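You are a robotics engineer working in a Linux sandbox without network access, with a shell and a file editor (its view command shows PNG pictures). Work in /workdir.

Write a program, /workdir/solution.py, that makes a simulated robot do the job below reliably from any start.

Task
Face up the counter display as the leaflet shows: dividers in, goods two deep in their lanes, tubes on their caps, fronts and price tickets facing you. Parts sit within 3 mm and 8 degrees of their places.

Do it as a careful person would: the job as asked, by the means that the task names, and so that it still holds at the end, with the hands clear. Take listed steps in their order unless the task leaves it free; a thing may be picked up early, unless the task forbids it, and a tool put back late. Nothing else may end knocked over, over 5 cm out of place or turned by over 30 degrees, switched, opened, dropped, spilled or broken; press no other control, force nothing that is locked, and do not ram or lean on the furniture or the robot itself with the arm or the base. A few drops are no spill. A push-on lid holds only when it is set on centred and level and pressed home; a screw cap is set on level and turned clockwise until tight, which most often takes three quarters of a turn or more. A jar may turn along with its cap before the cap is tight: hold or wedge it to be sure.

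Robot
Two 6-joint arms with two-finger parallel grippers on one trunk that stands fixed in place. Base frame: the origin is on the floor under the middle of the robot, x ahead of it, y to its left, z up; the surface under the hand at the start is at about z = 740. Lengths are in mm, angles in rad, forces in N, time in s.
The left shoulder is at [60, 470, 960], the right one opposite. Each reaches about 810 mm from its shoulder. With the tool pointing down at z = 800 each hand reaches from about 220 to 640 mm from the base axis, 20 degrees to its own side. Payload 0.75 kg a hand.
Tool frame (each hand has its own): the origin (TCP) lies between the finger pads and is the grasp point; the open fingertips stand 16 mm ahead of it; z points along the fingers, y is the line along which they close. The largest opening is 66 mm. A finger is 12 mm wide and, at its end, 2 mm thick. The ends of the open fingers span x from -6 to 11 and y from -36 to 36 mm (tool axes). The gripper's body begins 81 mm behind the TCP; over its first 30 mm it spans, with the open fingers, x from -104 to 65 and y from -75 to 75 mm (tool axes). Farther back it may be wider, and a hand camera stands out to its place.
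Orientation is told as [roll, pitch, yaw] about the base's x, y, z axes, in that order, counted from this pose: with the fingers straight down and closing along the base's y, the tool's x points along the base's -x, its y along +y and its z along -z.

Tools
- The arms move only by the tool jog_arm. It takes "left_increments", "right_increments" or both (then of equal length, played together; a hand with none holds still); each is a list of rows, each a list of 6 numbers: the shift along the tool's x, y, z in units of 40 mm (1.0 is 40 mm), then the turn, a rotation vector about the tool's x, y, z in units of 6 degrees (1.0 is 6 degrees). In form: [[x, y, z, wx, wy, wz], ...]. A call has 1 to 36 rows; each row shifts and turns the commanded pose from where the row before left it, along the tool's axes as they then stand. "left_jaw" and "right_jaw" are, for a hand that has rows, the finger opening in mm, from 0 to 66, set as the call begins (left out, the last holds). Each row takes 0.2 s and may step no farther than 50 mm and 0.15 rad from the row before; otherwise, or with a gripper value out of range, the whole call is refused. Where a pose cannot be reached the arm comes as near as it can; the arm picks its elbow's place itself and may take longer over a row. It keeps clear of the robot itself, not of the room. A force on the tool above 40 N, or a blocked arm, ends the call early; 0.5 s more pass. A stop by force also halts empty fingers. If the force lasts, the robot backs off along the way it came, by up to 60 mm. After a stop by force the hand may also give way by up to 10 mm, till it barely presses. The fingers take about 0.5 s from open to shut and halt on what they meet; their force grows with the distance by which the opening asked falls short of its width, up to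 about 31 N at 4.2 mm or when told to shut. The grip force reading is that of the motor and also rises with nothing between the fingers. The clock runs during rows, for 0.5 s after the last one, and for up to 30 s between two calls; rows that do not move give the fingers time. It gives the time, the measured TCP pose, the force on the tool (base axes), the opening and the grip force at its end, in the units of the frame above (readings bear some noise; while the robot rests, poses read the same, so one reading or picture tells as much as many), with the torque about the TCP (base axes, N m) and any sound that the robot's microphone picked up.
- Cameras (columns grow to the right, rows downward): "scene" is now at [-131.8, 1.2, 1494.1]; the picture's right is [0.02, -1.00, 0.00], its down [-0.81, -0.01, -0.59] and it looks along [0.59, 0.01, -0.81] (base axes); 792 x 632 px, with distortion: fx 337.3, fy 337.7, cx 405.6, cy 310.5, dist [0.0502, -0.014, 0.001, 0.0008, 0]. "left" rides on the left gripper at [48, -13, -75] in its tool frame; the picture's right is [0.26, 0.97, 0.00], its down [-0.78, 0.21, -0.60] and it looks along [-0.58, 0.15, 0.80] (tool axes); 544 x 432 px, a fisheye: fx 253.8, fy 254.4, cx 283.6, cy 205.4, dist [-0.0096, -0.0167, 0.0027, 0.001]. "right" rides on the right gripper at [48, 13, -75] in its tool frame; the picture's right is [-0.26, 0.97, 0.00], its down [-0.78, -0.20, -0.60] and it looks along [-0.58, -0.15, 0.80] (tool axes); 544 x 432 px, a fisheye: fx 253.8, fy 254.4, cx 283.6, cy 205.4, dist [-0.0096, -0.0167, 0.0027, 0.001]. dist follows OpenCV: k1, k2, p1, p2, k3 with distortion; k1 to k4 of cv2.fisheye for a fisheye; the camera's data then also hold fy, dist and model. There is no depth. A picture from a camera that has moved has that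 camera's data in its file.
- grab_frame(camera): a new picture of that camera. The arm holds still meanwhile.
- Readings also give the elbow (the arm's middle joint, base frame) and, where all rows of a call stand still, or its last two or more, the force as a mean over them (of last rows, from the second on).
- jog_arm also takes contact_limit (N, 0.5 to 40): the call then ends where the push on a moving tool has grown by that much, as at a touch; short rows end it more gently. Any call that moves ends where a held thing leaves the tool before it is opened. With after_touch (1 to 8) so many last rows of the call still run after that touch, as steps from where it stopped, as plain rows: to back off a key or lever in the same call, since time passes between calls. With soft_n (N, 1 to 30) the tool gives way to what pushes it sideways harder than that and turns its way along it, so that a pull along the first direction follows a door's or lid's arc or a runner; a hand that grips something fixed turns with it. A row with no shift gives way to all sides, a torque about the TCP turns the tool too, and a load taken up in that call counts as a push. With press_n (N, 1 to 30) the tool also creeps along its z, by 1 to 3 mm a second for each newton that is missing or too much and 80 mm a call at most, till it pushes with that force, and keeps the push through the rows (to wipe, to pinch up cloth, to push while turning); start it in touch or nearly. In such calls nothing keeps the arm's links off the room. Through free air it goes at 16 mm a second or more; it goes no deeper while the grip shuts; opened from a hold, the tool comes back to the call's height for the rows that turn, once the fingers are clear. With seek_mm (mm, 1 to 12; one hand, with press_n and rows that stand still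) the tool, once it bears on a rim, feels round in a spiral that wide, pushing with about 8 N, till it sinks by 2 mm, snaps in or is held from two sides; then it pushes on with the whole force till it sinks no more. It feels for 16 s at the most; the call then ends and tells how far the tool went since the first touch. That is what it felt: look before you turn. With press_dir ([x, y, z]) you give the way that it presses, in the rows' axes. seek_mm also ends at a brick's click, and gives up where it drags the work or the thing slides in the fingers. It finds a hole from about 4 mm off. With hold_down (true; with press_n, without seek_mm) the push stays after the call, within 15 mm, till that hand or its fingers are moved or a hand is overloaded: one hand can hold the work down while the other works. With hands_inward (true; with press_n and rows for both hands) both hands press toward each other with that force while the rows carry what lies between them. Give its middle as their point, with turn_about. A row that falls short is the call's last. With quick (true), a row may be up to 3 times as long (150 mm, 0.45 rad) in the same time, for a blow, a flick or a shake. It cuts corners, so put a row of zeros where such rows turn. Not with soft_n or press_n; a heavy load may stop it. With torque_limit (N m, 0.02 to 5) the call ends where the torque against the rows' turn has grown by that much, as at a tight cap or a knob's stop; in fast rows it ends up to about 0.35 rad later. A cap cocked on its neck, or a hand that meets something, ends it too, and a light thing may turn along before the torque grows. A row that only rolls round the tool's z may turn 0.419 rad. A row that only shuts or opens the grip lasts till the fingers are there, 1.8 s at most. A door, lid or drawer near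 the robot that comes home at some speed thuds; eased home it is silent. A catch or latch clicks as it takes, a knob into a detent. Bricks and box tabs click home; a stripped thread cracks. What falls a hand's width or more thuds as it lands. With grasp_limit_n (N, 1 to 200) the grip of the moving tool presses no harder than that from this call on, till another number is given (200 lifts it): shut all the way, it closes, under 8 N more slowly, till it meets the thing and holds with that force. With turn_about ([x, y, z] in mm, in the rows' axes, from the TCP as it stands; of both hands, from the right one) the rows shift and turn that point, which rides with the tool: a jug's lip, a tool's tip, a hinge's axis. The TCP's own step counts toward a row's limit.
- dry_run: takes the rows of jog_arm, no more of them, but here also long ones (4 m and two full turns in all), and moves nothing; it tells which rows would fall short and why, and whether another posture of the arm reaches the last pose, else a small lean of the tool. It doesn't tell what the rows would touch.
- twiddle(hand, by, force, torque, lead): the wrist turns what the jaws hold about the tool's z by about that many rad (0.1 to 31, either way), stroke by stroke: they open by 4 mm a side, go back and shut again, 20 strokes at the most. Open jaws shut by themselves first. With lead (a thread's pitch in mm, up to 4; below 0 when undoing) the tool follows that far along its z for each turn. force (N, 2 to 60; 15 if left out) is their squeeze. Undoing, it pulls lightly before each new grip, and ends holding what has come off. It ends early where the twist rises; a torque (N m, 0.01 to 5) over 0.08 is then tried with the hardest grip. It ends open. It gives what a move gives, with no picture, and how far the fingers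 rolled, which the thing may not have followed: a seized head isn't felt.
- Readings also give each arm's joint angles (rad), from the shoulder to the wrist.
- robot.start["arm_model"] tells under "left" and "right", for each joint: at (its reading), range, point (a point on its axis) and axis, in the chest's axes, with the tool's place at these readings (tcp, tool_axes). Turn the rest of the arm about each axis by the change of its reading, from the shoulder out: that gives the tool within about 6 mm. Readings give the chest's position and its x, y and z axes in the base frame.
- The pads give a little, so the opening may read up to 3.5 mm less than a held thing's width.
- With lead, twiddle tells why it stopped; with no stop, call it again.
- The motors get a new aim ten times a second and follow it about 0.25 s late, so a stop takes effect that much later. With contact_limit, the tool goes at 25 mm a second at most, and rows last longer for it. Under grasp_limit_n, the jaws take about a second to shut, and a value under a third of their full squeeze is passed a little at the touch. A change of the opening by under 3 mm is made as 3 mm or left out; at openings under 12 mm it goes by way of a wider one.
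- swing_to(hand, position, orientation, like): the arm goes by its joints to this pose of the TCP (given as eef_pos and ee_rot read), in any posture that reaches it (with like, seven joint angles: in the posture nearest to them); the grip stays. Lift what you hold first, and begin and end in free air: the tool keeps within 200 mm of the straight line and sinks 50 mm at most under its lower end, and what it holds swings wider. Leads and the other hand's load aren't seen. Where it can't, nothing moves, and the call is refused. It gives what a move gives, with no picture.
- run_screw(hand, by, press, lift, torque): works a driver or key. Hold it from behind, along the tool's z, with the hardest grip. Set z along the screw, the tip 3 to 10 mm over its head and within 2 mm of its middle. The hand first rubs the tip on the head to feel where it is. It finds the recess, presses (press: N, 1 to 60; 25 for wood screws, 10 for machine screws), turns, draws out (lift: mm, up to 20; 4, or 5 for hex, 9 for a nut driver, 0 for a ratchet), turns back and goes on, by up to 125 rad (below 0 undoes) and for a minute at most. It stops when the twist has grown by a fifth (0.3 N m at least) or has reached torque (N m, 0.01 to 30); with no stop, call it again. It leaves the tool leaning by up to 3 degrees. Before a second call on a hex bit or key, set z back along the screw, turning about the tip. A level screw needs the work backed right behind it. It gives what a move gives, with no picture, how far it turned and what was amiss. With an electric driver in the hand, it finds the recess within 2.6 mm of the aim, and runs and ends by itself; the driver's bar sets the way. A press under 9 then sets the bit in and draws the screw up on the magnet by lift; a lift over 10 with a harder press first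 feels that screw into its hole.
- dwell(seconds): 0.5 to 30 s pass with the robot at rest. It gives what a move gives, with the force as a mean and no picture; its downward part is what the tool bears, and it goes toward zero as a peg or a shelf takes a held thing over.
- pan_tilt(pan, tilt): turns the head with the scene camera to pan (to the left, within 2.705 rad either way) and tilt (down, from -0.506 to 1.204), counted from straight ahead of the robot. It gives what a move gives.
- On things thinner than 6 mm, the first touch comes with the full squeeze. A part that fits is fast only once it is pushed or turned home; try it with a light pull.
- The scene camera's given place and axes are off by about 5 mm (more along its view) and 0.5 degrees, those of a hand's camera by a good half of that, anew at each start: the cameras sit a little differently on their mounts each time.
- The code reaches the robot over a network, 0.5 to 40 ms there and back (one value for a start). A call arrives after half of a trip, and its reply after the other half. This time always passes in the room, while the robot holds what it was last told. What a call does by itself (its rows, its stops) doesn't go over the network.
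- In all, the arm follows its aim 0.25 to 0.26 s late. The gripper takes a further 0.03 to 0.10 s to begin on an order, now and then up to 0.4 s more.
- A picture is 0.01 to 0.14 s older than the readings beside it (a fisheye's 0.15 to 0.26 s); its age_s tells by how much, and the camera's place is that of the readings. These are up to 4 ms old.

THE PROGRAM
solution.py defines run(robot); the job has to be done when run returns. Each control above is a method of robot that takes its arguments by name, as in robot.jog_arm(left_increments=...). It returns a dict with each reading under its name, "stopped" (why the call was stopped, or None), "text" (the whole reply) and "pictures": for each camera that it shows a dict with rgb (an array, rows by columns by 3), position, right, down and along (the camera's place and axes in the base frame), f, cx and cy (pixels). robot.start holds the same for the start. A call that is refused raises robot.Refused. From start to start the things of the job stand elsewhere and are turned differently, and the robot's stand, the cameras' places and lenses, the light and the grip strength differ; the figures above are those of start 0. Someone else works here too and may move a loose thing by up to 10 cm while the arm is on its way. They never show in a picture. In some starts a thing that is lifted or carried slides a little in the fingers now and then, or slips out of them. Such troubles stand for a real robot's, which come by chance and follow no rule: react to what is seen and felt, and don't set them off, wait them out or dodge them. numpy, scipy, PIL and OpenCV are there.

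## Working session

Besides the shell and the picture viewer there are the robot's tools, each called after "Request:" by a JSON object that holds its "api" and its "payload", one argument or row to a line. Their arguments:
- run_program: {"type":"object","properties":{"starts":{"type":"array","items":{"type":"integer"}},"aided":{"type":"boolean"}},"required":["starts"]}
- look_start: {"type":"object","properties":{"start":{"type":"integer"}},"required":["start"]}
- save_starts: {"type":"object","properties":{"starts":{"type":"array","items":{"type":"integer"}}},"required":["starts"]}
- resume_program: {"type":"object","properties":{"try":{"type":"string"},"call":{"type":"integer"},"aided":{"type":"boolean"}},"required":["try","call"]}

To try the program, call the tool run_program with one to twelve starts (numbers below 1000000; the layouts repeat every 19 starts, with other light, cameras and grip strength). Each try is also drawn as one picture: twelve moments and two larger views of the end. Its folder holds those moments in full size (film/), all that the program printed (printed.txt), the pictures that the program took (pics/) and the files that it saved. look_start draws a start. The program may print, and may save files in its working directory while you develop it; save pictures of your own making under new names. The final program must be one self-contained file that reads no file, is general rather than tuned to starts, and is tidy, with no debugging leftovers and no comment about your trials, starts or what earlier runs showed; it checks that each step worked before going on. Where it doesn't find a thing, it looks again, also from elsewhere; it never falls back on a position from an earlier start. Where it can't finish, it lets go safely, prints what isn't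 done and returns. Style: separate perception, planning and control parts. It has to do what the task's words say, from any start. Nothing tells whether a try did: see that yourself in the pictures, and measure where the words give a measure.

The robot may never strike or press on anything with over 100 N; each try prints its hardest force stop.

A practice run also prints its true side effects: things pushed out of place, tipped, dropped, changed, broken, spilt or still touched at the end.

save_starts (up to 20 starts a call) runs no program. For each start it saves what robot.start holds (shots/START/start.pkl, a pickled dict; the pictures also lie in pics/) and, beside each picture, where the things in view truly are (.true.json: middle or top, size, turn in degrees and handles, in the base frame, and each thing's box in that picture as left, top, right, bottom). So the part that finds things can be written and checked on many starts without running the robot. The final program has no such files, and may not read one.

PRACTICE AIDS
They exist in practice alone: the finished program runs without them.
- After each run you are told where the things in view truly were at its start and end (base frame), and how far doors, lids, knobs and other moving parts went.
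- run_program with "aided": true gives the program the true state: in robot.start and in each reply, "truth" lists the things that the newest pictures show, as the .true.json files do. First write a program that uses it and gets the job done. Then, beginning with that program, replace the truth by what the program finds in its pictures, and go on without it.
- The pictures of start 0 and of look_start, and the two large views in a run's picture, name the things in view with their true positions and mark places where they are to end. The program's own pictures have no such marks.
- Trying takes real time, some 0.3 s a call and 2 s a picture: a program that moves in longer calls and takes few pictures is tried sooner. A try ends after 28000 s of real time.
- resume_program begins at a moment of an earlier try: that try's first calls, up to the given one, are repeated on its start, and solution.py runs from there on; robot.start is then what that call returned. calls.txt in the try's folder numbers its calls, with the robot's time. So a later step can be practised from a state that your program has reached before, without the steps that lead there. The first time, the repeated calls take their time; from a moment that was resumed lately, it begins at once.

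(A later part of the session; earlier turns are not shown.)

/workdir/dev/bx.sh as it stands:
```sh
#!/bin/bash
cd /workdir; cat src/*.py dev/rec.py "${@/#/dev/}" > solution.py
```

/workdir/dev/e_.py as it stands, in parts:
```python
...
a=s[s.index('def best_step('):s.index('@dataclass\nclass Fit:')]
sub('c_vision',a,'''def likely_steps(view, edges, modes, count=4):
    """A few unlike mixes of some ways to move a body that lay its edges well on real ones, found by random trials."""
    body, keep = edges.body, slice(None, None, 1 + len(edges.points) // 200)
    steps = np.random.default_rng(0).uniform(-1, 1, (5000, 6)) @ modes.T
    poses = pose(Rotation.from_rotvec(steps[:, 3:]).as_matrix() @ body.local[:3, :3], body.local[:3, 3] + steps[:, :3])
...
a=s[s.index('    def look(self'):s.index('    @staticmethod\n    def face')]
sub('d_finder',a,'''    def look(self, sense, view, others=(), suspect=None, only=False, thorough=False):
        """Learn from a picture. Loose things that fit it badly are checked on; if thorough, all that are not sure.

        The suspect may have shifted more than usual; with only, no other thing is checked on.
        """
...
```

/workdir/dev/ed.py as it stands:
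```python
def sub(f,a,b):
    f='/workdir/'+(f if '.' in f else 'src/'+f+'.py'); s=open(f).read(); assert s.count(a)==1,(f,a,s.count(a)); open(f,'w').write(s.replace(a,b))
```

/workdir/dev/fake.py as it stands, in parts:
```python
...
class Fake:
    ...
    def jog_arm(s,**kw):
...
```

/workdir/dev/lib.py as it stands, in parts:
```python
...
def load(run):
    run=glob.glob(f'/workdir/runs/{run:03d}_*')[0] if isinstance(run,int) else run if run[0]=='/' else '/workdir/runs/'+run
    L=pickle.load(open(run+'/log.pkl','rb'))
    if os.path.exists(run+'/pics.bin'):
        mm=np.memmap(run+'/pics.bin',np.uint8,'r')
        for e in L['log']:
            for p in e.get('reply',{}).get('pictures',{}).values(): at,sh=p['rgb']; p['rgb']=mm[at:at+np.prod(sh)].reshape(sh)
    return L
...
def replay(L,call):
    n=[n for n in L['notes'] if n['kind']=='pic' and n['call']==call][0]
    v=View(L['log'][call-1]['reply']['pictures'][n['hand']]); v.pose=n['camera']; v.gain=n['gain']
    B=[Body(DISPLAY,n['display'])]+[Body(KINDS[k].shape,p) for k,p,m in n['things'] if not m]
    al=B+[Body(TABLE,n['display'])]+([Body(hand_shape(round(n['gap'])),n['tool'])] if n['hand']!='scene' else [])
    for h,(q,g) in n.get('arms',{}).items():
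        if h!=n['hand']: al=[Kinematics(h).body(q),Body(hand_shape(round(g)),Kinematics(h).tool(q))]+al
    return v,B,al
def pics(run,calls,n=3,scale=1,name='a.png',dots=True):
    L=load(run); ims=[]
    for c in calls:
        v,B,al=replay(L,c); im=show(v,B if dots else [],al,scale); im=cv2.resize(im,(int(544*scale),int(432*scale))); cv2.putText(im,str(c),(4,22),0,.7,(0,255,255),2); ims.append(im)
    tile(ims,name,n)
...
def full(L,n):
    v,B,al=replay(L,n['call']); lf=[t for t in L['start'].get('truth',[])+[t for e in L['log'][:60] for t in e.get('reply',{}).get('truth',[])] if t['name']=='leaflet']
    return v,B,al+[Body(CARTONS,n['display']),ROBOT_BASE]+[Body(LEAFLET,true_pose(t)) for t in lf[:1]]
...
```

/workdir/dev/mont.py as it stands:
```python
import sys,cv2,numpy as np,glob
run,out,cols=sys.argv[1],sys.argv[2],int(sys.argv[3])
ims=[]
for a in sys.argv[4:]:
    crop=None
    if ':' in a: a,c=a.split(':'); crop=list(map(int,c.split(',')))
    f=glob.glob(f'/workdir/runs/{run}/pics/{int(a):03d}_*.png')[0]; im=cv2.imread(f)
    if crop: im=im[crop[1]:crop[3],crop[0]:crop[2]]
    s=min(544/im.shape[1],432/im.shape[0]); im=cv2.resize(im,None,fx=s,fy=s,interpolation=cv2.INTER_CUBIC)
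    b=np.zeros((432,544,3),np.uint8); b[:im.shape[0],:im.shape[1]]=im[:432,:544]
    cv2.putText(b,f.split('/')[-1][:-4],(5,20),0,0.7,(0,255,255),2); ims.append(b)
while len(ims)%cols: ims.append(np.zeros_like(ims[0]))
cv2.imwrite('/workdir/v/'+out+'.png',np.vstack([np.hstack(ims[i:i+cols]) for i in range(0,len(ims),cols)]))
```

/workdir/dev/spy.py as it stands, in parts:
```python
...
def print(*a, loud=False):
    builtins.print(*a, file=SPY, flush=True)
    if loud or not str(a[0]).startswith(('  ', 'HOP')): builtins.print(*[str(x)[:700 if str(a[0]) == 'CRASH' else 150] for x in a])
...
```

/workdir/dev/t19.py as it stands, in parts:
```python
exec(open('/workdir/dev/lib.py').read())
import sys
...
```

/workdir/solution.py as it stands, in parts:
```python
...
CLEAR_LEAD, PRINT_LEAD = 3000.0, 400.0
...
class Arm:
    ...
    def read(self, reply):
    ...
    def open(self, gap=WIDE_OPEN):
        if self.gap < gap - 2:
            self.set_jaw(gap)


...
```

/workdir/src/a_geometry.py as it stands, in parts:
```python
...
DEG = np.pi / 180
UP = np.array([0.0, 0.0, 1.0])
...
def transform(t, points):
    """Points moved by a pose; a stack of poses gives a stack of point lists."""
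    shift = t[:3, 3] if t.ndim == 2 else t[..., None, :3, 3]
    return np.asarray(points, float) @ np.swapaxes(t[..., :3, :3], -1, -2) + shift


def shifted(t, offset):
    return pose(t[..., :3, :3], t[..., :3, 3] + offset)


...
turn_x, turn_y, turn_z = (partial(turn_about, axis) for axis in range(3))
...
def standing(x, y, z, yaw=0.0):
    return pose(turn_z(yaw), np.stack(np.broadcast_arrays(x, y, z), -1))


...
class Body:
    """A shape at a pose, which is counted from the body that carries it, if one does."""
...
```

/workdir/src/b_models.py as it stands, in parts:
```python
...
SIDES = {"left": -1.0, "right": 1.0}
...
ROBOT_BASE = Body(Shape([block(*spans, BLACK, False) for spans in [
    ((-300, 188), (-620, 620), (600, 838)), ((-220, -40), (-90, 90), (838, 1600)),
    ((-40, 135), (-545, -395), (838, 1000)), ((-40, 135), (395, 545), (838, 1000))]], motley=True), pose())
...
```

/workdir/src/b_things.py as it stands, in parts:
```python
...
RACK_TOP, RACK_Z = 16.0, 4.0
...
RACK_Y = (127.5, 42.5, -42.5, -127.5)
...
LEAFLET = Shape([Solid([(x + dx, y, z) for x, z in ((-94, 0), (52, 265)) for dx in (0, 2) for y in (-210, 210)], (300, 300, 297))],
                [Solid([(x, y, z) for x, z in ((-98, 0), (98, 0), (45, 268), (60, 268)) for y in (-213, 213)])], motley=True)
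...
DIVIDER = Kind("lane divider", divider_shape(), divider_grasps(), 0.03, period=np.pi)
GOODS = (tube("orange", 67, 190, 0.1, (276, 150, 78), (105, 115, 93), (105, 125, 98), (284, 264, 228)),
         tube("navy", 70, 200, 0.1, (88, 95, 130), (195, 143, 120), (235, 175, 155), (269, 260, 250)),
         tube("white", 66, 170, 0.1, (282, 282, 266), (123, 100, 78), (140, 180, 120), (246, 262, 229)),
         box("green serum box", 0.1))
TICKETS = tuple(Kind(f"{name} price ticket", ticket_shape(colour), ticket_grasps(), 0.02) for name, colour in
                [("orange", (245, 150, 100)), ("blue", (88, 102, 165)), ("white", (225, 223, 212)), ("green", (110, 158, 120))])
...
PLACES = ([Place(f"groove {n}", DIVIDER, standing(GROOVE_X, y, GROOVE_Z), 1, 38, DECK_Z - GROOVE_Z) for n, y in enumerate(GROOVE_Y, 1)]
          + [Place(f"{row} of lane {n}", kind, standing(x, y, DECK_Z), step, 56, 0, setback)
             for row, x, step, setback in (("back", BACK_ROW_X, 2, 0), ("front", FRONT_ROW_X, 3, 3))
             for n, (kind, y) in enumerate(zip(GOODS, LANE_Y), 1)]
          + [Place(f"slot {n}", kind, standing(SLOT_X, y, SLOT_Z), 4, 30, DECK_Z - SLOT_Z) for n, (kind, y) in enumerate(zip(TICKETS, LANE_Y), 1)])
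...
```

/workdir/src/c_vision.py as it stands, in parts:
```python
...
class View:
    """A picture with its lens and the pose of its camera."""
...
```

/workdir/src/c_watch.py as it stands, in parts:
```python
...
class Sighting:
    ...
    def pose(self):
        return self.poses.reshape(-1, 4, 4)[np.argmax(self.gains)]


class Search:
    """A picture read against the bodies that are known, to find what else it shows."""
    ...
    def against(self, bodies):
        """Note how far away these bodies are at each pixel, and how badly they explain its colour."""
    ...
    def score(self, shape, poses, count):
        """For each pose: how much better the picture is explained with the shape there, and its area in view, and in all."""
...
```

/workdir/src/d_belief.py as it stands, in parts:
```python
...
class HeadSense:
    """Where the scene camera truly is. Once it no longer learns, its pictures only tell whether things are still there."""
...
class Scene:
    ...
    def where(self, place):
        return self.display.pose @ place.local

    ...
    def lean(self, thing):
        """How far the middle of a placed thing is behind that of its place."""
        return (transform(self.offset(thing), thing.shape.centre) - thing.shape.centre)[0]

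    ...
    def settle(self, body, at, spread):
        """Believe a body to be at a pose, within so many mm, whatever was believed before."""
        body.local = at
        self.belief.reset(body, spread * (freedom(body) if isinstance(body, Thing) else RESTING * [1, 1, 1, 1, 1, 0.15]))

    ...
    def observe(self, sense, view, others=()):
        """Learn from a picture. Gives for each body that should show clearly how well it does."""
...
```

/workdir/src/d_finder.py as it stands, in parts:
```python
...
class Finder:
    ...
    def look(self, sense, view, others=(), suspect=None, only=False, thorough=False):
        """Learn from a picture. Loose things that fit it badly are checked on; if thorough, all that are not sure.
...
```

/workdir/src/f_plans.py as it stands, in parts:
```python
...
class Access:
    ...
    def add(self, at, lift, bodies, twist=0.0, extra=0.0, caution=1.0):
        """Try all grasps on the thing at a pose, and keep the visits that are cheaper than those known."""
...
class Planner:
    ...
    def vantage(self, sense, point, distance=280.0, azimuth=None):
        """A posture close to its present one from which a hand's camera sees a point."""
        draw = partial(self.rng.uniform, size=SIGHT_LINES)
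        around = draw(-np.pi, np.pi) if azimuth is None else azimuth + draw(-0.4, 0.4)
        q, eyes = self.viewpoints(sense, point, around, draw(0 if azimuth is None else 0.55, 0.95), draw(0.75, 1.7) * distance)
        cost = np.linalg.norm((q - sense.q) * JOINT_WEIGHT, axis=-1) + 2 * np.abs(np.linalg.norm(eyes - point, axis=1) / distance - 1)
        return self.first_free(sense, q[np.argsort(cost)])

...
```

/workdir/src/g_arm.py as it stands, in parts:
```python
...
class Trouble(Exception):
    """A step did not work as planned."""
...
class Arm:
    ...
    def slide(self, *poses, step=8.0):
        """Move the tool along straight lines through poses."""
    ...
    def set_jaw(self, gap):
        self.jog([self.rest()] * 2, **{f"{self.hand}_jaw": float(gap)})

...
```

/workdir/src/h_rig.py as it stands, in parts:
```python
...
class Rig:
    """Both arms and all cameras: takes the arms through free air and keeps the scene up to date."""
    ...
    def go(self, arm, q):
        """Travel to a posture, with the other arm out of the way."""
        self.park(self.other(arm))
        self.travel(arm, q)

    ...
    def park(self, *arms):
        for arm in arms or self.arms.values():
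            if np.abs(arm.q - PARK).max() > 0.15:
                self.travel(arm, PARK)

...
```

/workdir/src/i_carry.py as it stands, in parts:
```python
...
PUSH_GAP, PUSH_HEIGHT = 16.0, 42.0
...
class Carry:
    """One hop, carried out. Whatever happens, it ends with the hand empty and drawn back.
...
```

```bash
cd /workdir && cat > dev/resume.py <<'E'


KINDS = {k.name: k for k in (DIVIDER,) + GOODS + TICKETS}
def resumed_survey(rig):
    robot, scene = rig.robot, rig.scene
    for t in scene.things: t.local = standing(0, 0, -500)
    rig.park()
    robot.pan_tilt(pan=0.0, tilt=0.9)
    reply = robot.grab_frame(camera='scene'); truth = reply['truth']; view = View(reply['pictures']['scene'])
    rig.head = HeadSense(view, scene.belief)
    b = [t for t in truth if t['name'] == 'navy tube']; x0 = 358 if min(t['centre'][0] for t in b) < 520 else 408
    y0 = 50 * round((b[0]['centre'][1] - 40) / 50); robot.start['truth'] = [dict(name='blue price ticket', centre=[x0, y0 + 42.5, 0])]
    scene.settle(scene.display, standing(x0, y0, 740), 2)
    for t in truth:
        if t['name'] == 'leaflet': scene.backdrop.append(Body(LEAFLET, standing(*t['centre'][:2], 740, (t['yaw'] + 90) * DEG)))
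    for place in PLACES:
        thing = next(t for t in scene.things if t.kind is place.kind and t.missing); at = scene.where(place)
        if place.step == 4:
            tr = [t for t in truth if t['name'] == place.kind.name][0]; print('truth', tr['name'], tr['centre'], tr['yaw'], tr['tilt'])
            if tr['centre'][0] < x0 + 40: at, place = standing(x0, y0 + RACK_Y[TICKETS.index(place.kind)], 740 + RACK_Z), None
        thing.missing, thing.confirmed, thing.was_seen, thing.place, thing.facing = False, True, True, place, np.array([1e4, 0])
        scene.settle(thing, at, 1)
    scene.observe(rig.head, view)
    for arm in rig.arms.values():
        q = rig.planner.vantage(arm.sense, transform(scene.display.pose, (100, 0, 30)), 330)
        rig.go(arm, q); rig.look(arm.sense)
    rig.head.learns = False
Rig.survey = resumed_survey
STEPS = [4]
_run2 = run
def run(robot):
    zero = [[0] * 6] * 4
    start = dict(robot.jog_arm(left_increments=zero, right_increments=zero, left_jaw=66, right_jaw=66))
    start['pictures'] = {h: robot.grab_frame(camera=h)['pictures'][h] for h in SIDES}
    class Proxy:
        def __getattr__(self, name): return getattr(robot, name)
    proxy = Proxy(); proxy.start = start
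    _run2(proxy)
E
cat > dev/sab1.py <<'E'


_straighten, _count = Carry.straighten, [0]
def sabotaged(c):
    _count[0] += 1; n = _count[0]
    if n == 1:
        c.arm.set_jaw(PUSH_GAP); raise Trouble('SABOTAGE no push')
    _straighten(c)
    if n == 2:
        seat = c.scene.where(c.thing.place); print('SABOTAGE overpush')
        c.arm.slide(shifted(c.arm.pose, 7 * seat[:3, 0]), step=2); c.arm.slide(shifted(c.arm.pose, -2 * seat[:3, 0]), step=2)
Carry.straighten = sabotaged
E
sleep 420; for s in $(seq 0 18); do echo $s $(tail -n 2 /tmp/fake$s.out 2>/dev/null); done
```

```text
0 The display is faced up. END calls 421 hops 19 t 1234 real 60 cpu 60 MB 188
1 The display is faced up. END calls 479 hops 22 t 1434 real 94 cpu 94 MB 195
2 The display is faced up. END calls 551 hops 24 t 1616 real 83 cpu 83 MB 196
3 The display is faced up. END calls 541 hops 24 t 1602 real 110 cpu 109 MB 210
4 The display is faced up. END calls 521 hops 23 t 1527 real 101 cpu 101 MB 200
5 The display is faced up. END calls 493 hops 23 t 1467 real 97 cpu 97 MB 212
6 The display is faced up. END calls 527 hops 24 t 1557 real 84 cpu 84 MB 196
7 The display is faced up. END calls 684 hops 30 t 1973 real 167 cpu 167 MB 200
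8 The display is faced up. END calls 467 hops 21 t 1397 real 76 cpu 76 MB 190
9 The display is faced up. END calls 524 hops 23 t 1548 real 93 cpu 93 MB 201
10 The display is faced up. END calls 462 hops 21 t 1381 real 59 cpu 60 MB 192
11
12 The display is faced up. END calls 514 hops 23 t 1511 real 91 cpu 91 MB 193
13
14
15
16
17
18
```

```bash
cd /workdir && grep -E "^HOP|TROUBLE" /tmp/spy7.txt | cut -c1-150; sleep 330; for s in $(seq 11 18); do echo $s $(tail -n 2 /tmp/fake$s.out 2>/dev/null); done
```

```text
HOP #4 t=13 lane divider       [ 306. -152.] -> groove 1         ( 168   80  180) r h 47 tilt  0 az   0 lift 30 tw 0 lean 0 cost 2.2
HOP #22 t=63 lane divider       [ 306. -427.] -> groove 2         ( 168    0  180) r h 47 tilt 30 az 180 lift 30 tw 0 lean 0 cost 2.7
HOP #42 t=123 lane divider       [407. -48.] -> groove 3         ( 168  -80  180) r h 47 tilt 20 az   0 lift 30 tw 0 lean 0 cost 3.8
HOP #63 t=183 green serum box    [604.  -3.] -> back of lane 4   ( 194 -120    0) r h116 tilt 50 az  90 lift 30 tw 0 lean 0 cost 8.7
HOP #86 t=242 green serum box    [ 550. -420.] -> back of lane 4   ( 194 -120    0) r h116 tilt 25 az  90 lift 30 tw 0 lean 0 cost 1.0
HOP #108 t=292 white tube         [ 447. -569.] -> back of lane 3   ( 194  -40    0) r h 92 tilt 56 az 150 lift 30 tw 0 lean 0 cost 10.9
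HOP #130 t=352 white tube         [ 550. -341.] -> back of lane 3   ( 194  -40    0) r h 92 tilt 68 az 165 lift 56 tw 0 lean 0 cost 4.5
HOP #152 t=423 white tube         [ 550. -341.] -> back of lane 3   ( 194  -40    0) r h 92 tilt 68 az 165 lift 56 tw 0 lean 0 cost 4.4
HOP #173 t=480 navy tube          [ 617. -336.] -> spot             (  61  285  115) r h201 tilt 25 az  90 lift 112 tw 0 lean 0 cost 13.4
HOP #192 t=540 navy tube          [417. -17.] -> back of lane 2   ( 194   40    0) r h 92 tilt 56 az 150 lift 30 tw 0 lean 0 cost 6.8
HOP #216 t=610 navy tube          [ 550. -261.] -> back of lane 2   ( 194   40    0) r h 92 tilt 56 az 150 lift 56 tw 0 lean 0 cost 5.4
HOP #237 t=668 orange tube        [ 668. -560.] -> spot             ( -69   38  177) r h 92 tilt 68 az  90 lift 30 tw 0 lean 0 cost 10.0
HOP #258 t=736 orange tube        [ 282. -262.] -> back of lane 1   ( 194  120    0) r h 92 tilt 56 az 150 lift 30 tw 0 lean 0 cost 4.6
HOP #283 t=812 orange tube        [ 551. -181.] -> back of lane 1   ( 194  120    0) r h 92 tilt 62 az 135 lift 30 tw 0 lean 0 cost 3.4
HOP #312 t=901 orange tube        [420. 178.] -> spot             (  88  367   97) l h191 tilt 12 az  90 lift 30 tw 0 lean 0 cost 11.2
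HOP #328 t=953 orange tube        [444.  70.] -> front of lane 1  ( 137  120    0) r h 92 tilt 56 az 165 lift 30 tw 0 lean 0 cost 4.6
HOP #352 t=1023 orange tube        [ 494. -181.] -> front of lane 1  ( 137  120    0) r h 92 tilt 62 az   0 lift 30 tw 0 lean 0 cost 1.0
HOP #374 t=1082 orange tube        [ 494. -181.] -> front of lane 1  ( 137  120    0) r h 92 tilt 62 az   0 lift 30 tw 0 lean 0 cost 1.0
HOP #396 t=1141 navy tube          [575. 150.] -> spot             (  96  297  -67) l h 92 tilt 68 az 165 lift 30 tw 0 lean 0 cost 9.2
HOP #415 t=1199 navy tube          [452.  -1.] -> front of lane 2  ( 137   40    0) r h201 tilt 25 az  90 lift 30 tw 0 lean 0 cost 4.6
HOP #440 t=1269 navy tube          [ 493. -261.] -> front of lane 2  ( 137   40    0) r h201 tilt 25 az  90 lift 56 tw 0 lean 0 cost 1.7
HOP #464 t=1341 green serum box    [ 670. -419.] -> spot             ( -71   76  179) r h116 tilt 12 az   0 lift 30 tw 0 lean 0 cost 9.4
HOP #486 t=1406 green serum box    [ 284. -228.] -> front of lane 4  ( 137 -120    0) r h116 tilt  0 az 180 lift 30 tw 0 lean 0 cost 2.5
HOP #509 t=1477 green serum box    [ 493. -420.] -> front of lane 4  ( 137 -120    0) r h116 tilt  0 az 180 lift 30 tw 0 lean 0 cost 1.1
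HOP #531 t=1536 white tube         [315. -34.] -> front of lane 3  ( 137  -40    0) r h171 tilt  0 az  90 lift 30 tw 0 lean 0 cost 2.2
HOP #555 t=1608 white tube         [ 493. -341.] -> front of lane 3  ( 137  -40    0) r h171 tilt 12 az  90 lift 30 tw 0 lean 0 cost 1.6
HOP #585 t=1694 white price ticket [ 360. -172.] -> slot 3           (  82  -40    0) r h 56 tilt 12 az  90 lift 30 tw 0 lean 18 cost 28.0
HOP #605 t=1746 blue price ticket  [ 360. -257.] -> slot 2           (  82   40    0) r h 56 tilt 12 az  90 lift 30 tw 0 lean 18 cost 20.6
HOP #628 t=1809 orange price ticket [ 357. -428.] -> slot 1           (  82  120    0) r h 56 tilt  0 az  90 lift 30 tw 0 lean 18 cost 13.0
HOP #652 t=1876 green price ticket [ 357. -342.] -> slot 4           (  82 -120    0) r h 53 tilt 36 az  90 lift 30 tw 0 lean 12 cost 6.4
11 The display is faced up. END calls 525 hops 24 t 1565 real 73 cpu 73 MB 210
12 The display is faced up. END calls 514 hops 23 t 1511 real 91 cpu 91 MB 193
13 The display is faced up. END calls 537 hops 25 t 1591 real 89 cpu 89 MB 199
14 The display is faced up. END calls 550 hops 24 t 1588 real 64 cpu 64 MB 194
15 The display is faced up. END calls 567 hops 25 t 1681 real 103 cpu 103 MB 201
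16 The display is faced up. END calls 625 hops 29 t 1835 real 101 cpu 100 MB 240
17 The display is faced up. END calls 542 hops 24 t 1544 real 66 cpu 67 MB 195
18 The display is faced up. END calls 498 hops 22 t 1439 real 73 cpu 72 MB 196
```

```bash
cd /workdir && dev/bx.sh spy.py resume.py && python -c "import ast;ast.parse(open('solution.py').read())" && sed -n '838,847p' runs/030_start81/calls.txt
```

```text
838 1898.9 s grab_frame
839 1903.7 s jog_arm
840 1903.7 s grab_frame
841 1906.2 s grab_frame
842 1914.2 s jog_arm
843 1918.8 s jog_arm
844 1926.1 s jog_arm
845 1927.7 s jog_arm
846 1927.7 s grab_frame
847 1928.0 s grab_frame
```

Request:
{"api": "resume_program", "payload": {
  "try": "030_start81",
  "call": 841,
  "aided": true
}}

```text
start 81: the program ran to its end; ended at 2091 s after 76 calls; force stops 0; side effects: none; picture: runs/031_start81/film.png
truly, at the start (base frame, mm): lane divider middle [351.0, 35.0, 767.0], turned -171.0 degrees; lane divider middle [344.0, -185.0, 767.0], turned -136.0 degrees; lane divider middle [368.0, -503.0, 767.0], turned 27.0 degrees; orange tube middle [413.0, 144.0, 835.0], turned 36.0 degrees; orange tube middle [687.0, -306.0, 835.0], turned -177.0 degrees; orange price ticket middle [408.0, -278.0, 770.0], turned -90.0 degrees; navy tube middle [643.0, -427.0, 840.0], turned 64.0 degrees; navy tube middle [491.0, 245.0, 840.0], turned 29.0 degrees; blue price ticket middle [408.0, -108.0, 770.0], turned -90.0 degrees; white tube middle [633.0, 128.0, 825.0], turned 42.0 degrees; white tube middle [524.0, -562.0, 825.0], turned 122.0 degrees; white price ticket middle [408.0, -23.0, 770.0], turned -90.0 degrees; green serum box middle [473.0, -438.0, 807.0], turned 119.0 degrees;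 green serum box middle [506.0, 337.0, 807.0], turned -129.0 degrees; green price ticket middle [408.0, -193.0, 770.0], turned -90.0 degrees
truly, at the end (base frame, mm): lane divider middle [576.0, -69.0, 787.0], turned 90.0 degrees; lane divider middle [576.0, -230.0, 787.0], turned -90.0 degrees; lane divider middle [575.0, -150.0, 787.0], turned 90.0 degrees; orange tube middle [601.0, -30.0, 865.0], turned -90.0 degrees; orange tube middle [544.0, -30.0, 865.0], turned -90.0 degrees; orange price ticket middle [490.0, -30.0, 784.0], turned 90.0 degrees; navy tube middle [602.0, -110.0, 870.0], turned -90.0 degrees; navy tube middle [545.0, -110.0, 870.0], turned -89.0 degrees; blue price ticket middle [490.0, -110.0, 784.0], turned -90.0 degrees; white tube middle [544.0, -190.0, 855.0], turned -90.0 degrees; white tube middle [599.0, -189.0, 855.0], turned -88.0 degrees; white price ticket middle [490.0, -190.0, 784.0], turned -90.0 degrees; green serum box middle [601.0, -270.0, 837.0], turned -90.0 degrees; green serum box middle [545.0, -270.0, 837.0], turned -90.0 degrees; green price ticket middle [490.0, -271.0, 784.0], turned -90.0 degrees
truth orange price ticket [404.0, -279.0, 770.0] -90.0 10
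truth blue price ticket [490.0, -110.0, 784.0] -90.0 0
truth white price ticket [490.0, -190.0, 784.0] -90.0 0
truth green price ticket [490.0, -271.0, 784.0] -90.0 0
Trying anew, for the orange price ticket has moved.
The display is faced up.
END calls 73 hops 2 t 2091 real 163 cpu 34 MB 219
```

```bash
cd /workdir && cut -c1-220 runs/031_start81/spy.txt; ls runs/031_start81/pics | grep png | tr '\n' ' '
```

```text
truth orange price ticket [404.0, -279.0, 770.0] -90.0 10
truth blue price ticket [490.0, -110.0, 784.0] -90.0 0
truth white price ticket [490.0, -190.0, 784.0] -90.0 0
truth green price ticket [490.0, -271.0, 784.0] -90.0 0
  #9 l d 12.3/3.5 [D64 opt6]  2.6s
  #12 r d 4.7/3.7 [D76 opt13 gsb34]  2.4s
HOP #12 t=1945 orange price ticket [408. -22.] -> slot 1           (  82  120   -0) l h 53 tilt 36 az  90 lift 30 tw 0 lean 12 cost 6.6
  #16 s d 0.0/0.0 [D90]  0.2s
  #17 l d 2.0/0.4 [D70] err 4.6 256.1 0.0 yaw 0.0 tilt 10/0.0 at 0.6 127.1 4.0 [opt LOST] 1.2s
  TROUBLE #18 the orange price ticket has moved
Trying anew, for the orange price ticket has moved.
  #20 s d 0.0/0.0 [D92]  0.6s
  #22 r d 1.3/0.4 [D78 wt40]  0.7s
HOP #22 t=1974 orange price ticket [ 408. -277.] -> slot 1           (  81  120   -0) r h 56 tilt  0 az  90 lift 30 tw 0 lean 18 cost 7.3
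  #25 s d 0.0/0.0 [D92]  0.2s
  #26 r d 0.5/0.1 [D73 *opt93] err 0.5 1.1 -0.6 yaw 180.0 tilt 10/9.8 at 0.9 -127.8 3.7 0.3s
  #28 r d 0.4/0.1 [D80 *opt83] err 0.6 1.1 -0.6 yaw 180.0 tilt 10/9.8 at 1.0 -127.8 3.7 0.3s
  holds: gap 3.8 (width 5.0) grip 33.3
  watcher far 285 az -26 elev 20 across 0.70
  #37 r d 1.2/0.3 [D72 *opt54] err 0.3 -0.5 0.1 yaw -179.8 tilt 18/18.4 at 66.4 123.2 107.5 in hand -1.3 -0.3 0.1|0.2 -0.9 -0.1 0.7s
  #38 l d 2.2/0.3 [D83 *opt39 nt44] err 0.3 -0.2 0.4 yaw -179.8 tilt 18/18.4 at 66.5 123.4 107.7 in hand -1.6 -0.3 -0.1|0.3 -0.9 -0.1 2.2s
  #40 r d 0.7/0.1 [D66 *opt55 nt31] err -0.1 -0.3 -0.3 yaw -179.7 tilt 18/18.0 at 82.9 119.6 40.9 in hand -1.8 -0.4 -0.2|0.2 -0.7 -0.1 1.4s
  #41 l d 0.4/0.1 [D83 *opt45] err -0.2 -0.1 0.2 yaw -179.8 tilt 18/18.0 at 82.9 119.8 41.5 in hand -2.1 -0.4 -0.8|0.2 -0.6 -0.1 1.3s
  #49 r d 0.3/0.1 [D69 *opt48 nt30] err -0.2 -0.1 0.3 yaw -179.9 tilt 18/18.2 at 82.0 121.1 32.6 in hand -2.2 -0.3 -0.7|0.2 -0.7 -0.1 1.3s
  #50 l d 0.4/0.0 [D81 *opt39] err -0.1 -0.0 -0.7 yaw -179.9 tilt 18/18.2 at 82.0 121.1 32.6 in hand -2.3 -0.3 -0.7|0.2 -0.6 -0.1 1.0s
  #53 r d 0.1/0.0 [D68 *opt48 nt33] err 0.4 0.6 -0.0 yaw 180.0 tilt 18/18.1 at 82.5 120.7 27.3 in hand -2.2 -0.2 -0.6|0.2 -0.6 -0.1 1.2s
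  #54 l d 0.2/0.0 [D79 *opt37] err 0.4 0.5 0.0 yaw 180.0 tilt 18/18.1 at 82.5 120.7 27.3 in hand -2.2 -0.2 -0.6|0.2 -0.6 -0.1 1.8s
  #58 r d 0.4/0.1 [D69 *opt56] err -0.2 0.4 -0.5 yaw -180.0 tilt 0/0.9 at 81.5 120.2 17.5 0.8s
  #59 l d 0.3/0.0 [D79 *opt38] err -0.1 0.4 -0.6 yaw -179.9 tilt 0/0.9 at 81.5 120.3 17.4 0.9s
  #61 r d 0.6/0.1 [D82 *opt52] err -0.0 0.4 -0.7 yaw -179.9 tilt 0/1.1 at 81.5 120.4 17.3 0.6s
  #62 l d 0.1/0.0 [D83 *opt47] err -0.1 0.4 -0.4 yaw -179.9 tilt 0/0.9 at 81.5 120.4 17.6 0.9s
  #64 r d 0.4/0.1 [D81 *opt43] err -0.1 0.5 -0.5 yaw -179.9 tilt 0/0.8 at 81.5 120.4 17.5 0.6s
  #65 l d 0.1/0.0 [D83 *opt47] err -0.2 0.5 -0.2 yaw -179.9 tilt 0/0.7 at 81.5 120.4 17.8 1.2s
  PLACED believed 0.0 0.4 -0.2 0/1 true 0.5 0.0 0.0 -180/0
  #70 r d 0.8/0.2 [D64]  1.3s
  #72 r d 0.4/0.1 [D71]  1.1s
  CHECK step 4 True
    groove 1 believed 0.7 0.1 -0.2 -0/0 true 0.0 1.0 -0.5 0/0
    groove 2 believed 0.5 -0.1 -0.1 0/0 true -1.0 0.0 -0.5 0/0
    groove 3 believed 0.7 0.1 -0.1 0/0 true 0.0 0.0 -0.5 0/0
    back of lane 1 believed -0.3 0.0 0.1 0/0 true 0.7 0.0 0.0 0/0
    back of lane 2 believed 0.3 -0.5 0.1 -0/0 true 1.7 0.0 0.0 0/0
    back of lane 3 believed 0.0 0.1 0.0 0/0 true -1.3 1.0 0.0 2/0
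    back of lane 4 believed -0.2 0.3 -0.1 -0/0 true -0.7 0.0 -0.5 0/0
    front of lane 1 believed -0.1 0.3 0.1 -1/0 true 0.6 0.0 0.0 0/0
    front of lane 2 believed 1.4 -0.3 0.1 1/0 true 1.6 0.0 0.0 1/0
    front of lane 3 believed 1.3 -0.0 0.0 -0/0 true 0.6 0.0 0.0 0/0
    front of lane 4 believed 0.5 0.8 -0.1 1/0 true 0.2 0.0 -0.5 0/0
    slot 1 believed 0.1 0.4 -0.1 0/1 true 0.5 0.0 0.0 -180/0
    slot 2 believed 0.4 -0.5 0.4 0/0 true 0.5 0.0 0.0 0/0
    slot 3 believed 0.6 -0.1 0.7 0/0 true 0.5 0.0 0.0 0/0
    slot 4 believed 0.7 -0.4 0.1 0/0 true 0.5 -1.0 0.0 0/0
The display is faced up.
END calls 73 hops 2 t 2091 real 163 cpu 34 MB 219
906_left.png 908_left.png 909_right.png 916_scene.png 918_left.png 921_right.png 925_scene.png 926_left.png 929_scene.png 931_right.png 934_scene.png 935_right.png 937_right.png 946_right.png 947_left.png 949_right.png 950_left.png 958_right.png 959_left.png 962_right.png 963_left.png 967_right.png 968_left.png 970_right.png 971_left.png 973_right.png 974_left.png 979_right.png 981_right.png 
```

```bash
cd /workdir && python dev/mont.py 031_start81 a 3 926 929:300,250,700,550 931 935 937 947; cat > dev/t20.py <<'E'
exec(open('/workdir/dev/lib.py').read())
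L=load('031_start81')
for call in (17,20,22):
    n=[n for n in L['notes'] if n['kind']=='pic' and n['call']==call][0]
    v,B,al=replay(L,call); k=TICKETS[0]
    al=[b for b in al if b.shape is not k.shape]+[ROBOT_BASE]
    s=Search(v).against(al)
    for y in RACK_Y:
      for yaw in (0,np.pi):
        poses=n['display']@standing(0,y,RACK_Z)@pose(turn_y(SLOT_LEANS),6*UP)@standing(0,0,-6,yaw)
        g,sh,wh=s.score(k.shape,poses,2500)
        if g.max()>0: print(call,y,round(yaw),np.round(g).astype(int),int(sh[4]),int(wh[4]))
E
python dev/t20.py; cat src/c_watch.py
```

```text
20 -127.5 0 [ 3226  5139  6255  4277  1125 -1271 -3231 -4859 -5973] 2287 2363
20 -127.5 3 [ 4975  7545  9835  9237  6662  4430  2209   196 -1582] 2351 2429
22 -127.5 0 [ 1274  4320  7271  4851  1594 -1012 -3059 -4756 -5848] 1859 1933
22 -127.5 3 [ 1532  3945  7183  6215  3536  1400  -921 -3080 -4907] 1916 1991


# ======================================================================
# Perception: searching a picture by colour
# ======================================================================

SURPRISE, MOTLEY = 9.0, 3.5


def tints(colours):
    """Brightness and a hue vector, such that shade changes mostly the first."""
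    opponent = (colours @ OPPONENT.T).astype(np.float32)
    return np.concatenate([np.log(opponent[..., :1] + 30), opponent[..., 1:] / (opponent[..., :1] + 50)], -1)


def mismatch(seen, expected):
    """How unlike two tints are, in squared tolerances; a hue may be much paler or deeper than expected."""
    strength = np.hypot(expected[..., 1], expected[..., 2]) + 1e-6
    off = seen - expected
    along = (off[..., 1] * expected[..., 1] + off[..., 2] * expected[..., 2]) / strength
    across = (off[..., 1] * expected[..., 2] - off[..., 2] * expected[..., 1]) / strength
    return (off[..., 0] / 0.2) ** 2 + (along / (0.025 + 0.3 * strength)) ** 2 + (across / (0.022 + 0.08 * strength)) ** 2


def most_surprise(shape):
    return MOTLEY if shape.motley else SURPRISE


@dataclass
class Sighting:
    """The best pose of a shape for each way of turning it, and how much of the picture each would explain."""
    poses: np.ndarray
    gains: np.ndarray
    quality: float
    share: float

    @property
    def pose(self):
        return self.poses.reshape(-1, 4, 4)[np.argmax(self.gains)]


class Search:
    """A picture read against the bodies that are known, to find what else it shows."""

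    def __init__(self, view):
        self.view, self.layers = view, {}
        self.grid = view.grid(2) - 0.5
        self.bodies = self.depth = self.surprise = None

    @cached_property
    def seen(self):
        return tints(self.view.rgb * self.view.gain)

    @cached_property
    def rays(self):
        return self.view.rays(self.grid.reshape(-1, 2))

    @cached_property
    def inside(self):
        return self.view.shows(self.view.grid(1), 2)

    def layer(self, body):
        key = body, body.pose.tobytes()
        if key not in self.layers:
            eye, rotation = self.view.pose[:3, 3], body.pose[:3, :3]
            depth, paint, normal = body.shape.cast((eye - body.pose[:3, 3]) @ rotation, self.rays @ rotation)
            hit = np.flatnonzero(np.isfinite(depth))
            self.layers[key] = hit, depth[hit], lit(paint[hit], normal[hit] @ rotation[2])
        return self.layers[key]

    def against(self, bodies):
        """Note how far away these bodies are at each pixel, and how badly they explain its colour."""
        self.bodies, count = bodies, len(self.rays)
        depth, colour, most = np.full(count, 1e4), np.tile(WALL_COLOUR, (count, 1)), np.full(count, MOTLEY)
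        for body in bodies:
            hit, far, paint = self.layer(body)
            nearer = far < depth[hit]
            hit = hit[nearer]
            depth[hit], colour[hit], most[hit] = far[nearer], paint[nearer], most_surprise(body.shape)

        def image(values, method):
            small = values.reshape(*self.grid.shape[:2], -1).astype(np.float32)
            return cv2.resize(small, self.inside.shape[::-1], interpolation=method)
        self.depth = image(depth, cv2.INTER_NEAREST) * self.inside
        self.surprise = np.minimum(mismatch(self.seen, tints(image(colour, cv2.INTER_LINEAR))), image(most, cv2.INTER_NEAREST))
        return self

    def lookup(self, points):
        """The pixels of points, and whether they are in plain view."""
        column, row = np.moveaxis(np.clip(np.rint(self.view.pixels(points)), 0, np.array(self.inside.shape[::-1]) - 1).astype(int), -1, 0)
        return (row, column), self.depth[row, column] > np.linalg.norm(points - self.view.pose[:3, 3], axis=-1) - 12

    def score(self, shape, poses, count):
        """For each pose: how much better the picture is explained with the shape there, and its area in view, and in all."""
        points, normals, paint, area = shape.swatches
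        points, normals = transform(poses, points[:count]), normals[:count] @ np.swapaxes(poses[..., :3, :3], -1, -2)
        weight = np.maximum(np.sum(normals * unit(self.view.pose[:3, 3] - points), -1), 0) * area / points.shape[-2]
        at, shown = self.lookup(points)
        gain = self.surprise[at] - np.minimum(mismatch(self.seen[at], tints(lit(paint[:count], normals[..., 2]))), most_surprise(shape))
        return np.sum(weight * shown * gain, -1), np.sum(weight * shown, -1), np.sum(weight, -1)

    def locate(self, shape, spots, ways, step):
        """Where a shape fits best, given spots on a grid of that step and the ways in which it may rest on a spot."""
        turned = ways.reshape(-1, 4, 4)
        for trials, count, keep in ((turned[::min(1 + len(turned) // 12, 3)], 80, 25), (turned, 200, 1)):
            gains = np.array([self.score(shape, shifted(trial, spots), count)[0] for trial in trials])
            spots = spots[np.argsort(-gains.max(0))[:keep]] if keep > 1 else spots[gains.argmax(1)]
        poses = shifted(turned, spots)
        for size in (0.6 * step, 0.3 * step, 0.15 * step):
            poses = shifted(poses[:, None], corners((-size, 0, size), (-size, 0, size), (0,)))
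            poses = poses[np.arange(len(poses)), self.score(shape, poses, 700)[0].argmax(1)]
        gains, shown, whole = self.score(shape, poses, 2500)
        best = np.argmax(gains)
        return Sighting(poses.reshape(ways.shape), gains.reshape(ways.shape[:-2]), gains[best] / max(shown[best], 1), shown[best] / whole[best])
```

View /workdir/v/a.png

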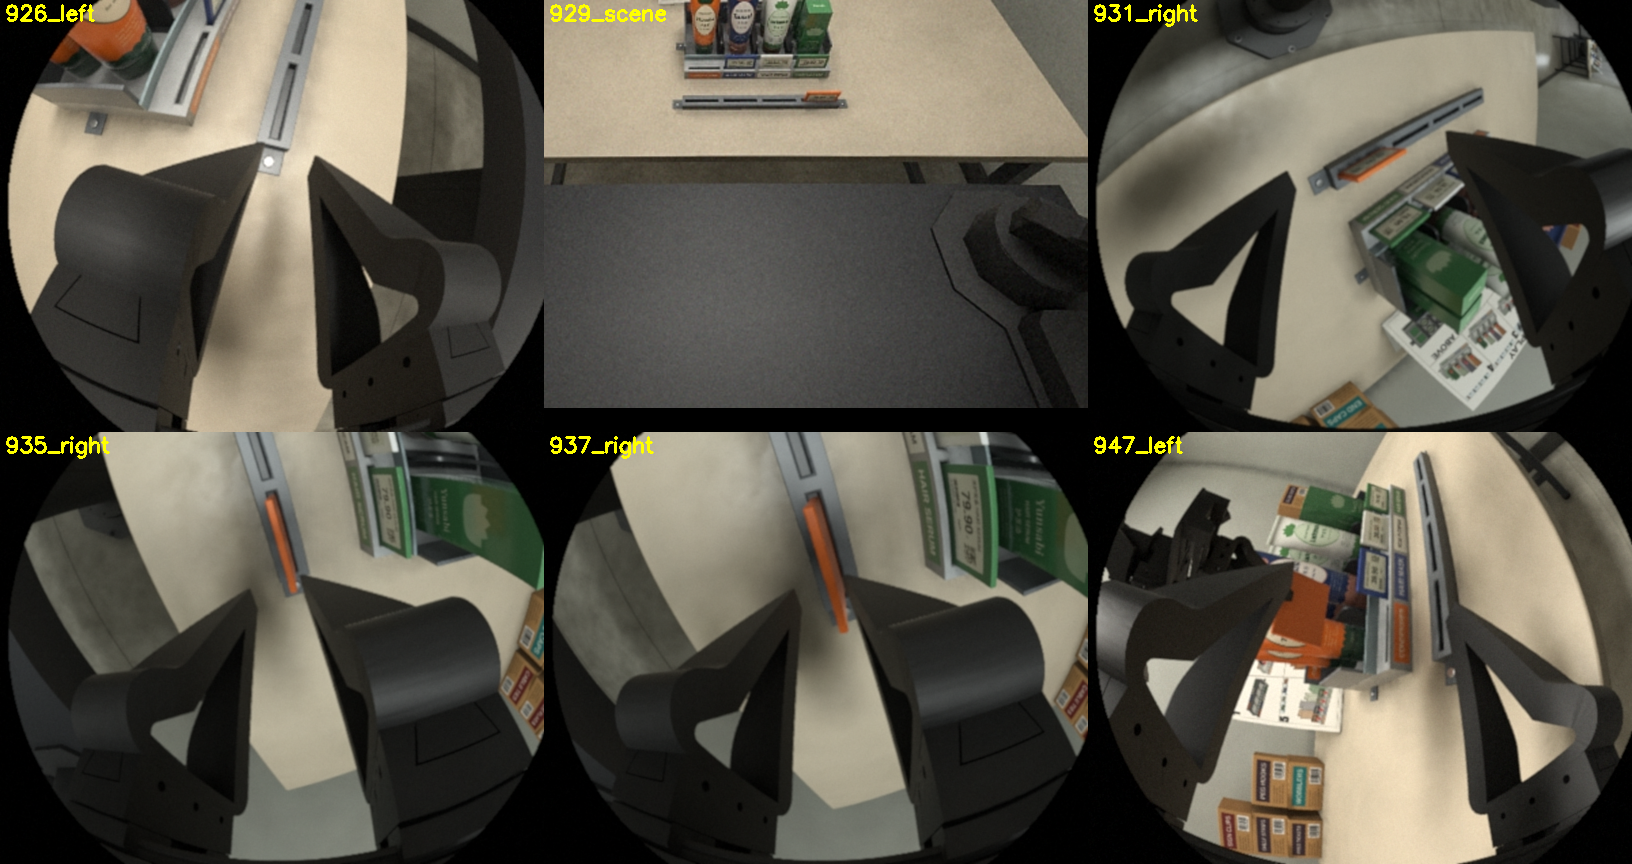

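```bash
cd /workdir && cat > dev/t21.py <<'E'
exec(open('/workdir/dev/lib.py').read())
rows=[]
for run in sorted(glob.glob('/workdir/runs/02[2-9]_*')):
    if not os.path.exists(run+'/log.pkl') or not os.path.exists(run+'/pics.bin'): continue
    L=load(run); ns=[n for n in L['notes'] if n['kind']=='pic' and n['hand']=='scene']
    if len(ns)<2: continue
    n=ns[1]; v,B,al=full(L,n); out=[]
    for k in TICKETS:
        p=[p for nm,p,m in n['things'] if nm==k.name][0]
        s=Search(v).against([b for b in al if b.shape is not k.shape])
        g,sh,wh=s.score(k.shape,np.array([p,p@standing(0,0,0,np.pi)]),2500)
        out.append('%6d(%.1f)'%(g[0]-g[1],sh[0]/wh[0]))
    print(os.path.basename(run),*out)
E
python dev/t21.py; grep -n "def print_evidence" -A22 src/c_vision.py
```

```text
024_start53   -939(1.0)   5429(1.0)    128(1.0)   5124(1.0)
024_start54   -209(1.0)   4119(1.0)   -341(0.1)   3526(1.0)
024_start55    795(1.0)   5407(1.0)   -464(0.9)   4584(1.0)
024_start56    481(1.0)   4836(1.0)     77(1.0)   4304(1.0)
024_start58    325(0.8)   5404(1.0)    232(1.0)   3171(0.6)
024_start59   -433(1.0)   5098(1.0)   -364(1.0)   4570(1.0)
024_start60  -1105(1.0)   6083(1.0)     11(1.0)   5169(1.0)
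024_start61   -711(1.0)   5639(1.0)    127(1.0)     -6(0.0)
025_start1   -223(0.8)   5766(1.0)    398(1.0)   3866(0.6)
025_start12    511(1.0)   5619(1.0)   -435(1.0)   5201(1.0)
025_start15   -502(1.0)   5247(1.0)     40(1.0)   4207(1.0)
025_start2    536(1.0)   5710(0.9)    186(1.0)   4891(1.0)
025_start3    345(1.0)   5907(0.9)   -373(1.0)   4520(1.0)
025_start5   -104(0.9)   6551(0.9)     72(0.9)   3688(0.9)
025_start7    190(1.0)   5234(1.0)   -138(1.0)   3910(1.0)
025_start9   -513(1.0)   3728(0.8)      0(0.0)   3632(1.0)
026_start1   -644(0.8)   5687(1.0)     81(1.0)   3480(0.6)
026_start12    488(1.0)   5598(1.0)   -374(1.0)   5146(1.0)
026_start15      3(0.9)   5387(0.9)    -12(0.9)   5643(0.9)
026_start2    600(1.0)   5774(0.9)    135(1.0)   4910(1.0)
026_start5   -544(1.0)   5763(1.0)    230(1.0)   2897(1.0)
026_start7   -182(0.9)   4918(0.9)   -208(1.0)   3750(1.0)
026_start9   -449(1.0)   3591(0.8)      0(0.0)   2962(1.0)
027_start62    -46(0.3)     16(0.1)   -465(1.0)    -87(0.1)
027_start63  -1764(1.0)   2373(0.6)   -353(0.1)    784(0.9)
027_start64   -917(0.9)   6225(0.9)   -863(0.5)   5317(0.9)
027_start65   -642(0.6)   6304(1.0)    377(1.0)   4930(1.0)
027_start66   -723(1.0)   4062(0.9)    102(1.0)   3920(1.0)
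027_start67   -590(0.3)   3470(0.7)     95(1.0)   1526(0.8)
027_start68  -1713(1.0)   4409(1.0)   -498(1.0)   1728(0.8)
027_start69  -1468(1.0)   1179(0.4)   -347(1.0)    285(0.2)
029_start71   1127(1.0)   5922(1.0)    -83(1.0)   4475(1.0)
029_start73   -476(1.0)   3320(1.0)   -189(0.1)    953(1.0)
029_start76   -707(1.0)   4507(0.9)   -378(1.0)   4040(0.9)
029_start77    579(0.8)   4980(1.0)     57(1.0)   2549(0.6)
195:def print_evidence(view, body, bodies):
196-    """How much speaks for a body's prints being where they are expected; negative if they are not there."""
197-    edges = expected_edges(view, body, bodies, only_prints=True)
198-    shifts = corners((-1.5, 0, 1.5), (-1.5, 0, 1.5), (0,))[:, None, :2]
199-    best = edge_merit(view, edges.pixels + shifts, edges.normals, edges.steps).max()
200-    return best - 0.5 * np.minimum(np.linalg.norm(edges.steps, axis=1), 60).sum()
201-
202-
203-def best_shift(view, edge_sets, reach):
204-    """The shift in the picture that lays the expected edges best on real ones."""
205-    shifts = np.stack(np.meshgrid(*[np.arange(-reach, reach + 1, 2.0)] * 2), -1).reshape(-1, 2)
206-    parts = [np.vstack([getattr(e, k) for e in edge_sets]) for k in ("pixels", "normals", "steps")]
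207-    pixels, normals, steps = (part[::1 + len(part) // 300] for part in parts)
208-    merit = edge_merit(view, pixels + shifts[:, None], normals, steps)
209-    return shifts[np.argmax(merit * (1 - 0.15 * np.sum(shifts ** 2, 1) / reach ** 2))]
210-
211-
212-def likely_steps(view, edges, modes, count=4):
213-    """A few unlike mixes of some ways to move a body that lay its edges well on real ones, found by random trials."""
214-    body, keep = edges.body, slice(None, None, 1 + len(edges.points) // 200)
215-    steps = np.random.default_rng(0).uniform(-1, 1, (5000, 6)) @ modes.T
216-    poses = pose(Rotation.from_rotvec(steps[:, 3:]).as_matrix() @ body.local[:3, :3], body.local[:3, 3] + steps[:, :3])
217-    points = transform(body.pose @ inverse(body.local) @ poses, edges.points[keep])
```

```bash
cd /workdir && cat > /tmp/e.py <<'E'
from ed import sub
sub('d_finder','''        """Look for a ticket in the rack, and for a lost one also in its slot: either way round, leaning either way, not edge-on."""''',
'''        """Look for a ticket in the rack, and for a lost one also in its slot. It faces forward there, and may lean."""''')
sub('d_finder','''        seat, lean, yaw = (a.ravel() for a in np.meshgrid(np.arange(not thing.was_seen, len(seats)), SLOT_LEANS, (0, np.pi)))
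        poses = seats[seat] @ pose(turn_y(lean), 6 * UP) @ standing(0, 0, -6, yaw)
''','''        seat, lean = (a.ravel() for a in np.meshgrid(np.arange(not thing.was_seen, len(seats)), SLOT_LEANS))
        poses = seats[seat] @ pose(turn_y(lean), 6 * UP) @ pose(None, -6 * UP)
''')
sub('d_finder','''np.argmax(gains - CLEAR_LEAD * ((yaw > 0) + 0.3 * (lean != 0)))''','''np.argmax(gains - 0.3 * CLEAR_LEAD * (lean != 0))''')
sub('d_finder','''None if seat[best] or yaw[best] else place''','''None if seat[best] else place''')
E
PYTHONPATH=dev python /tmp/e.py
sed -i "s/standing(x0, y0 + RACK_Y\[TICKETS.index(place.kind)\], 740 + RACK_Z)/standing(x0, y0 + min(RACK_Y, key=lambda y: abs(y0 + y - tr['centre'][1])), 740 + RACK_Z)/" dev/resume.py
python - <<'E'
import json,glob
s=set()
for f in glob.glob('/workdir/shots/*/pics/000_scene.true.json'):
    for t in json.load(open(f))['things']:
        if 'ticket' in t['name']: s.add((t['yaw'],t['tilt']))
print(s, len(glob.glob('/workdir/shots/*')))
E
dev/bx.sh spy.py resume.py sab1.py
```

```text
{(-90.0, 0)} 19
```

Request:
{"api": "resume_program", "payload": {
  "try": "030_start81",
  "call": 717,
  "aided": true
}}

```text
start 81: the program ran to its end; ended at 2091 s after 201 calls; force stops 0; side effects: none; picture: runs/032_start81/film.png
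truly, at the start (base frame, mm): lane divider middle [351.0, 35.0, 767.0], turned -171.0 degrees; lane divider middle [344.0, -185.0, 767.0], turned -136.0 degrees; lane divider middle [368.0, -503.0, 767.0], turned 27.0 degrees; orange tube middle [413.0, 144.0, 835.0], turned 36.0 degrees; orange tube middle [687.0, -306.0, 835.0], turned -177.0 degrees; orange price ticket middle [408.0, -278.0, 770.0], turned -90.0 degrees; navy tube middle [643.0, -427.0, 840.0], turned 64.0 degrees; navy tube middle [491.0, 245.0, 840.0], turned 29.0 degrees; blue price ticket middle [408.0, -108.0, 770.0], turned -90.0 degrees; white tube middle [633.0, 128.0, 825.0], turned 42.0 degrees; white tube middle [524.0, -562.0, 825.0], turned 122.0 degrees; white price ticket middle [408.0, -23.0, 770.0], turned -90.0 degrees; green serum box middle [473.0, -438.0, 807.0], turned 119.0 degrees; green serum box middle [506.0, 337.0, 807.0], turned -129.0 degrees; green price ticket middle [408.0, -193.0, 770.0], turned -90.0 degrees
truly, at the end (base frame, mm): lane divider middle [576.0, -69.0, 787.0], turned 90.0 degrees; lane divider middle [576.0, -230.0, 787.0], turned -90.0 degrees; lane divider middle [575.0, -150.0, 787.0], turned 90.0 degrees; orange tube middle [601.0, -30.0, 865.0], turned -90.0 degrees; orange tube middle [544.0, -30.0, 865.0], turned -90.0 degrees; orange price ticket middle [490.0, -30.0, 784.0], turned -90.0 degrees; navy tube middle [602.0, -110.0, 870.0], turned -90.0 degrees; navy tube middle [545.0, -110.0, 870.0], turned -89.0 degrees; blue price ticket middle [490.0, -110.0, 784.0], turned -90.0 degrees; white tube middle [544.0, -190.0, 855.0], turned -90.0 degrees; white tube middle [599.0, -189.0, 855.0], turned -88.0 degrees; white price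 ticket middle [490.0, -189.0, 784.0], turned -90.0 degrees; green serum box middle [601.0, -270.0, 837.0], turned -90.0 degrees; green serum box middle [545.0, -270.0, 837.0], turned -90.0 degrees; green price ticket middle [490.0, -270.0, 784.0], turned -90.0 degrees
truth orange price ticket [408.0, -278.0, 770.0] -90.0 0
truth blue price ticket [408.0, -108.0, 770.0] -90.0 0
truth white price ticket [408.0, -23.0, 770.0] -90.0 0
truth green price ticket [408.0, -193.0, 770.0] -90.0 0
Trying anew, for SABOTAGE no push.
SABOTAGE overpush
The display is faced up.
END calls 198 hops 5 t 2091 real 391 cpu 100 MB 212
```

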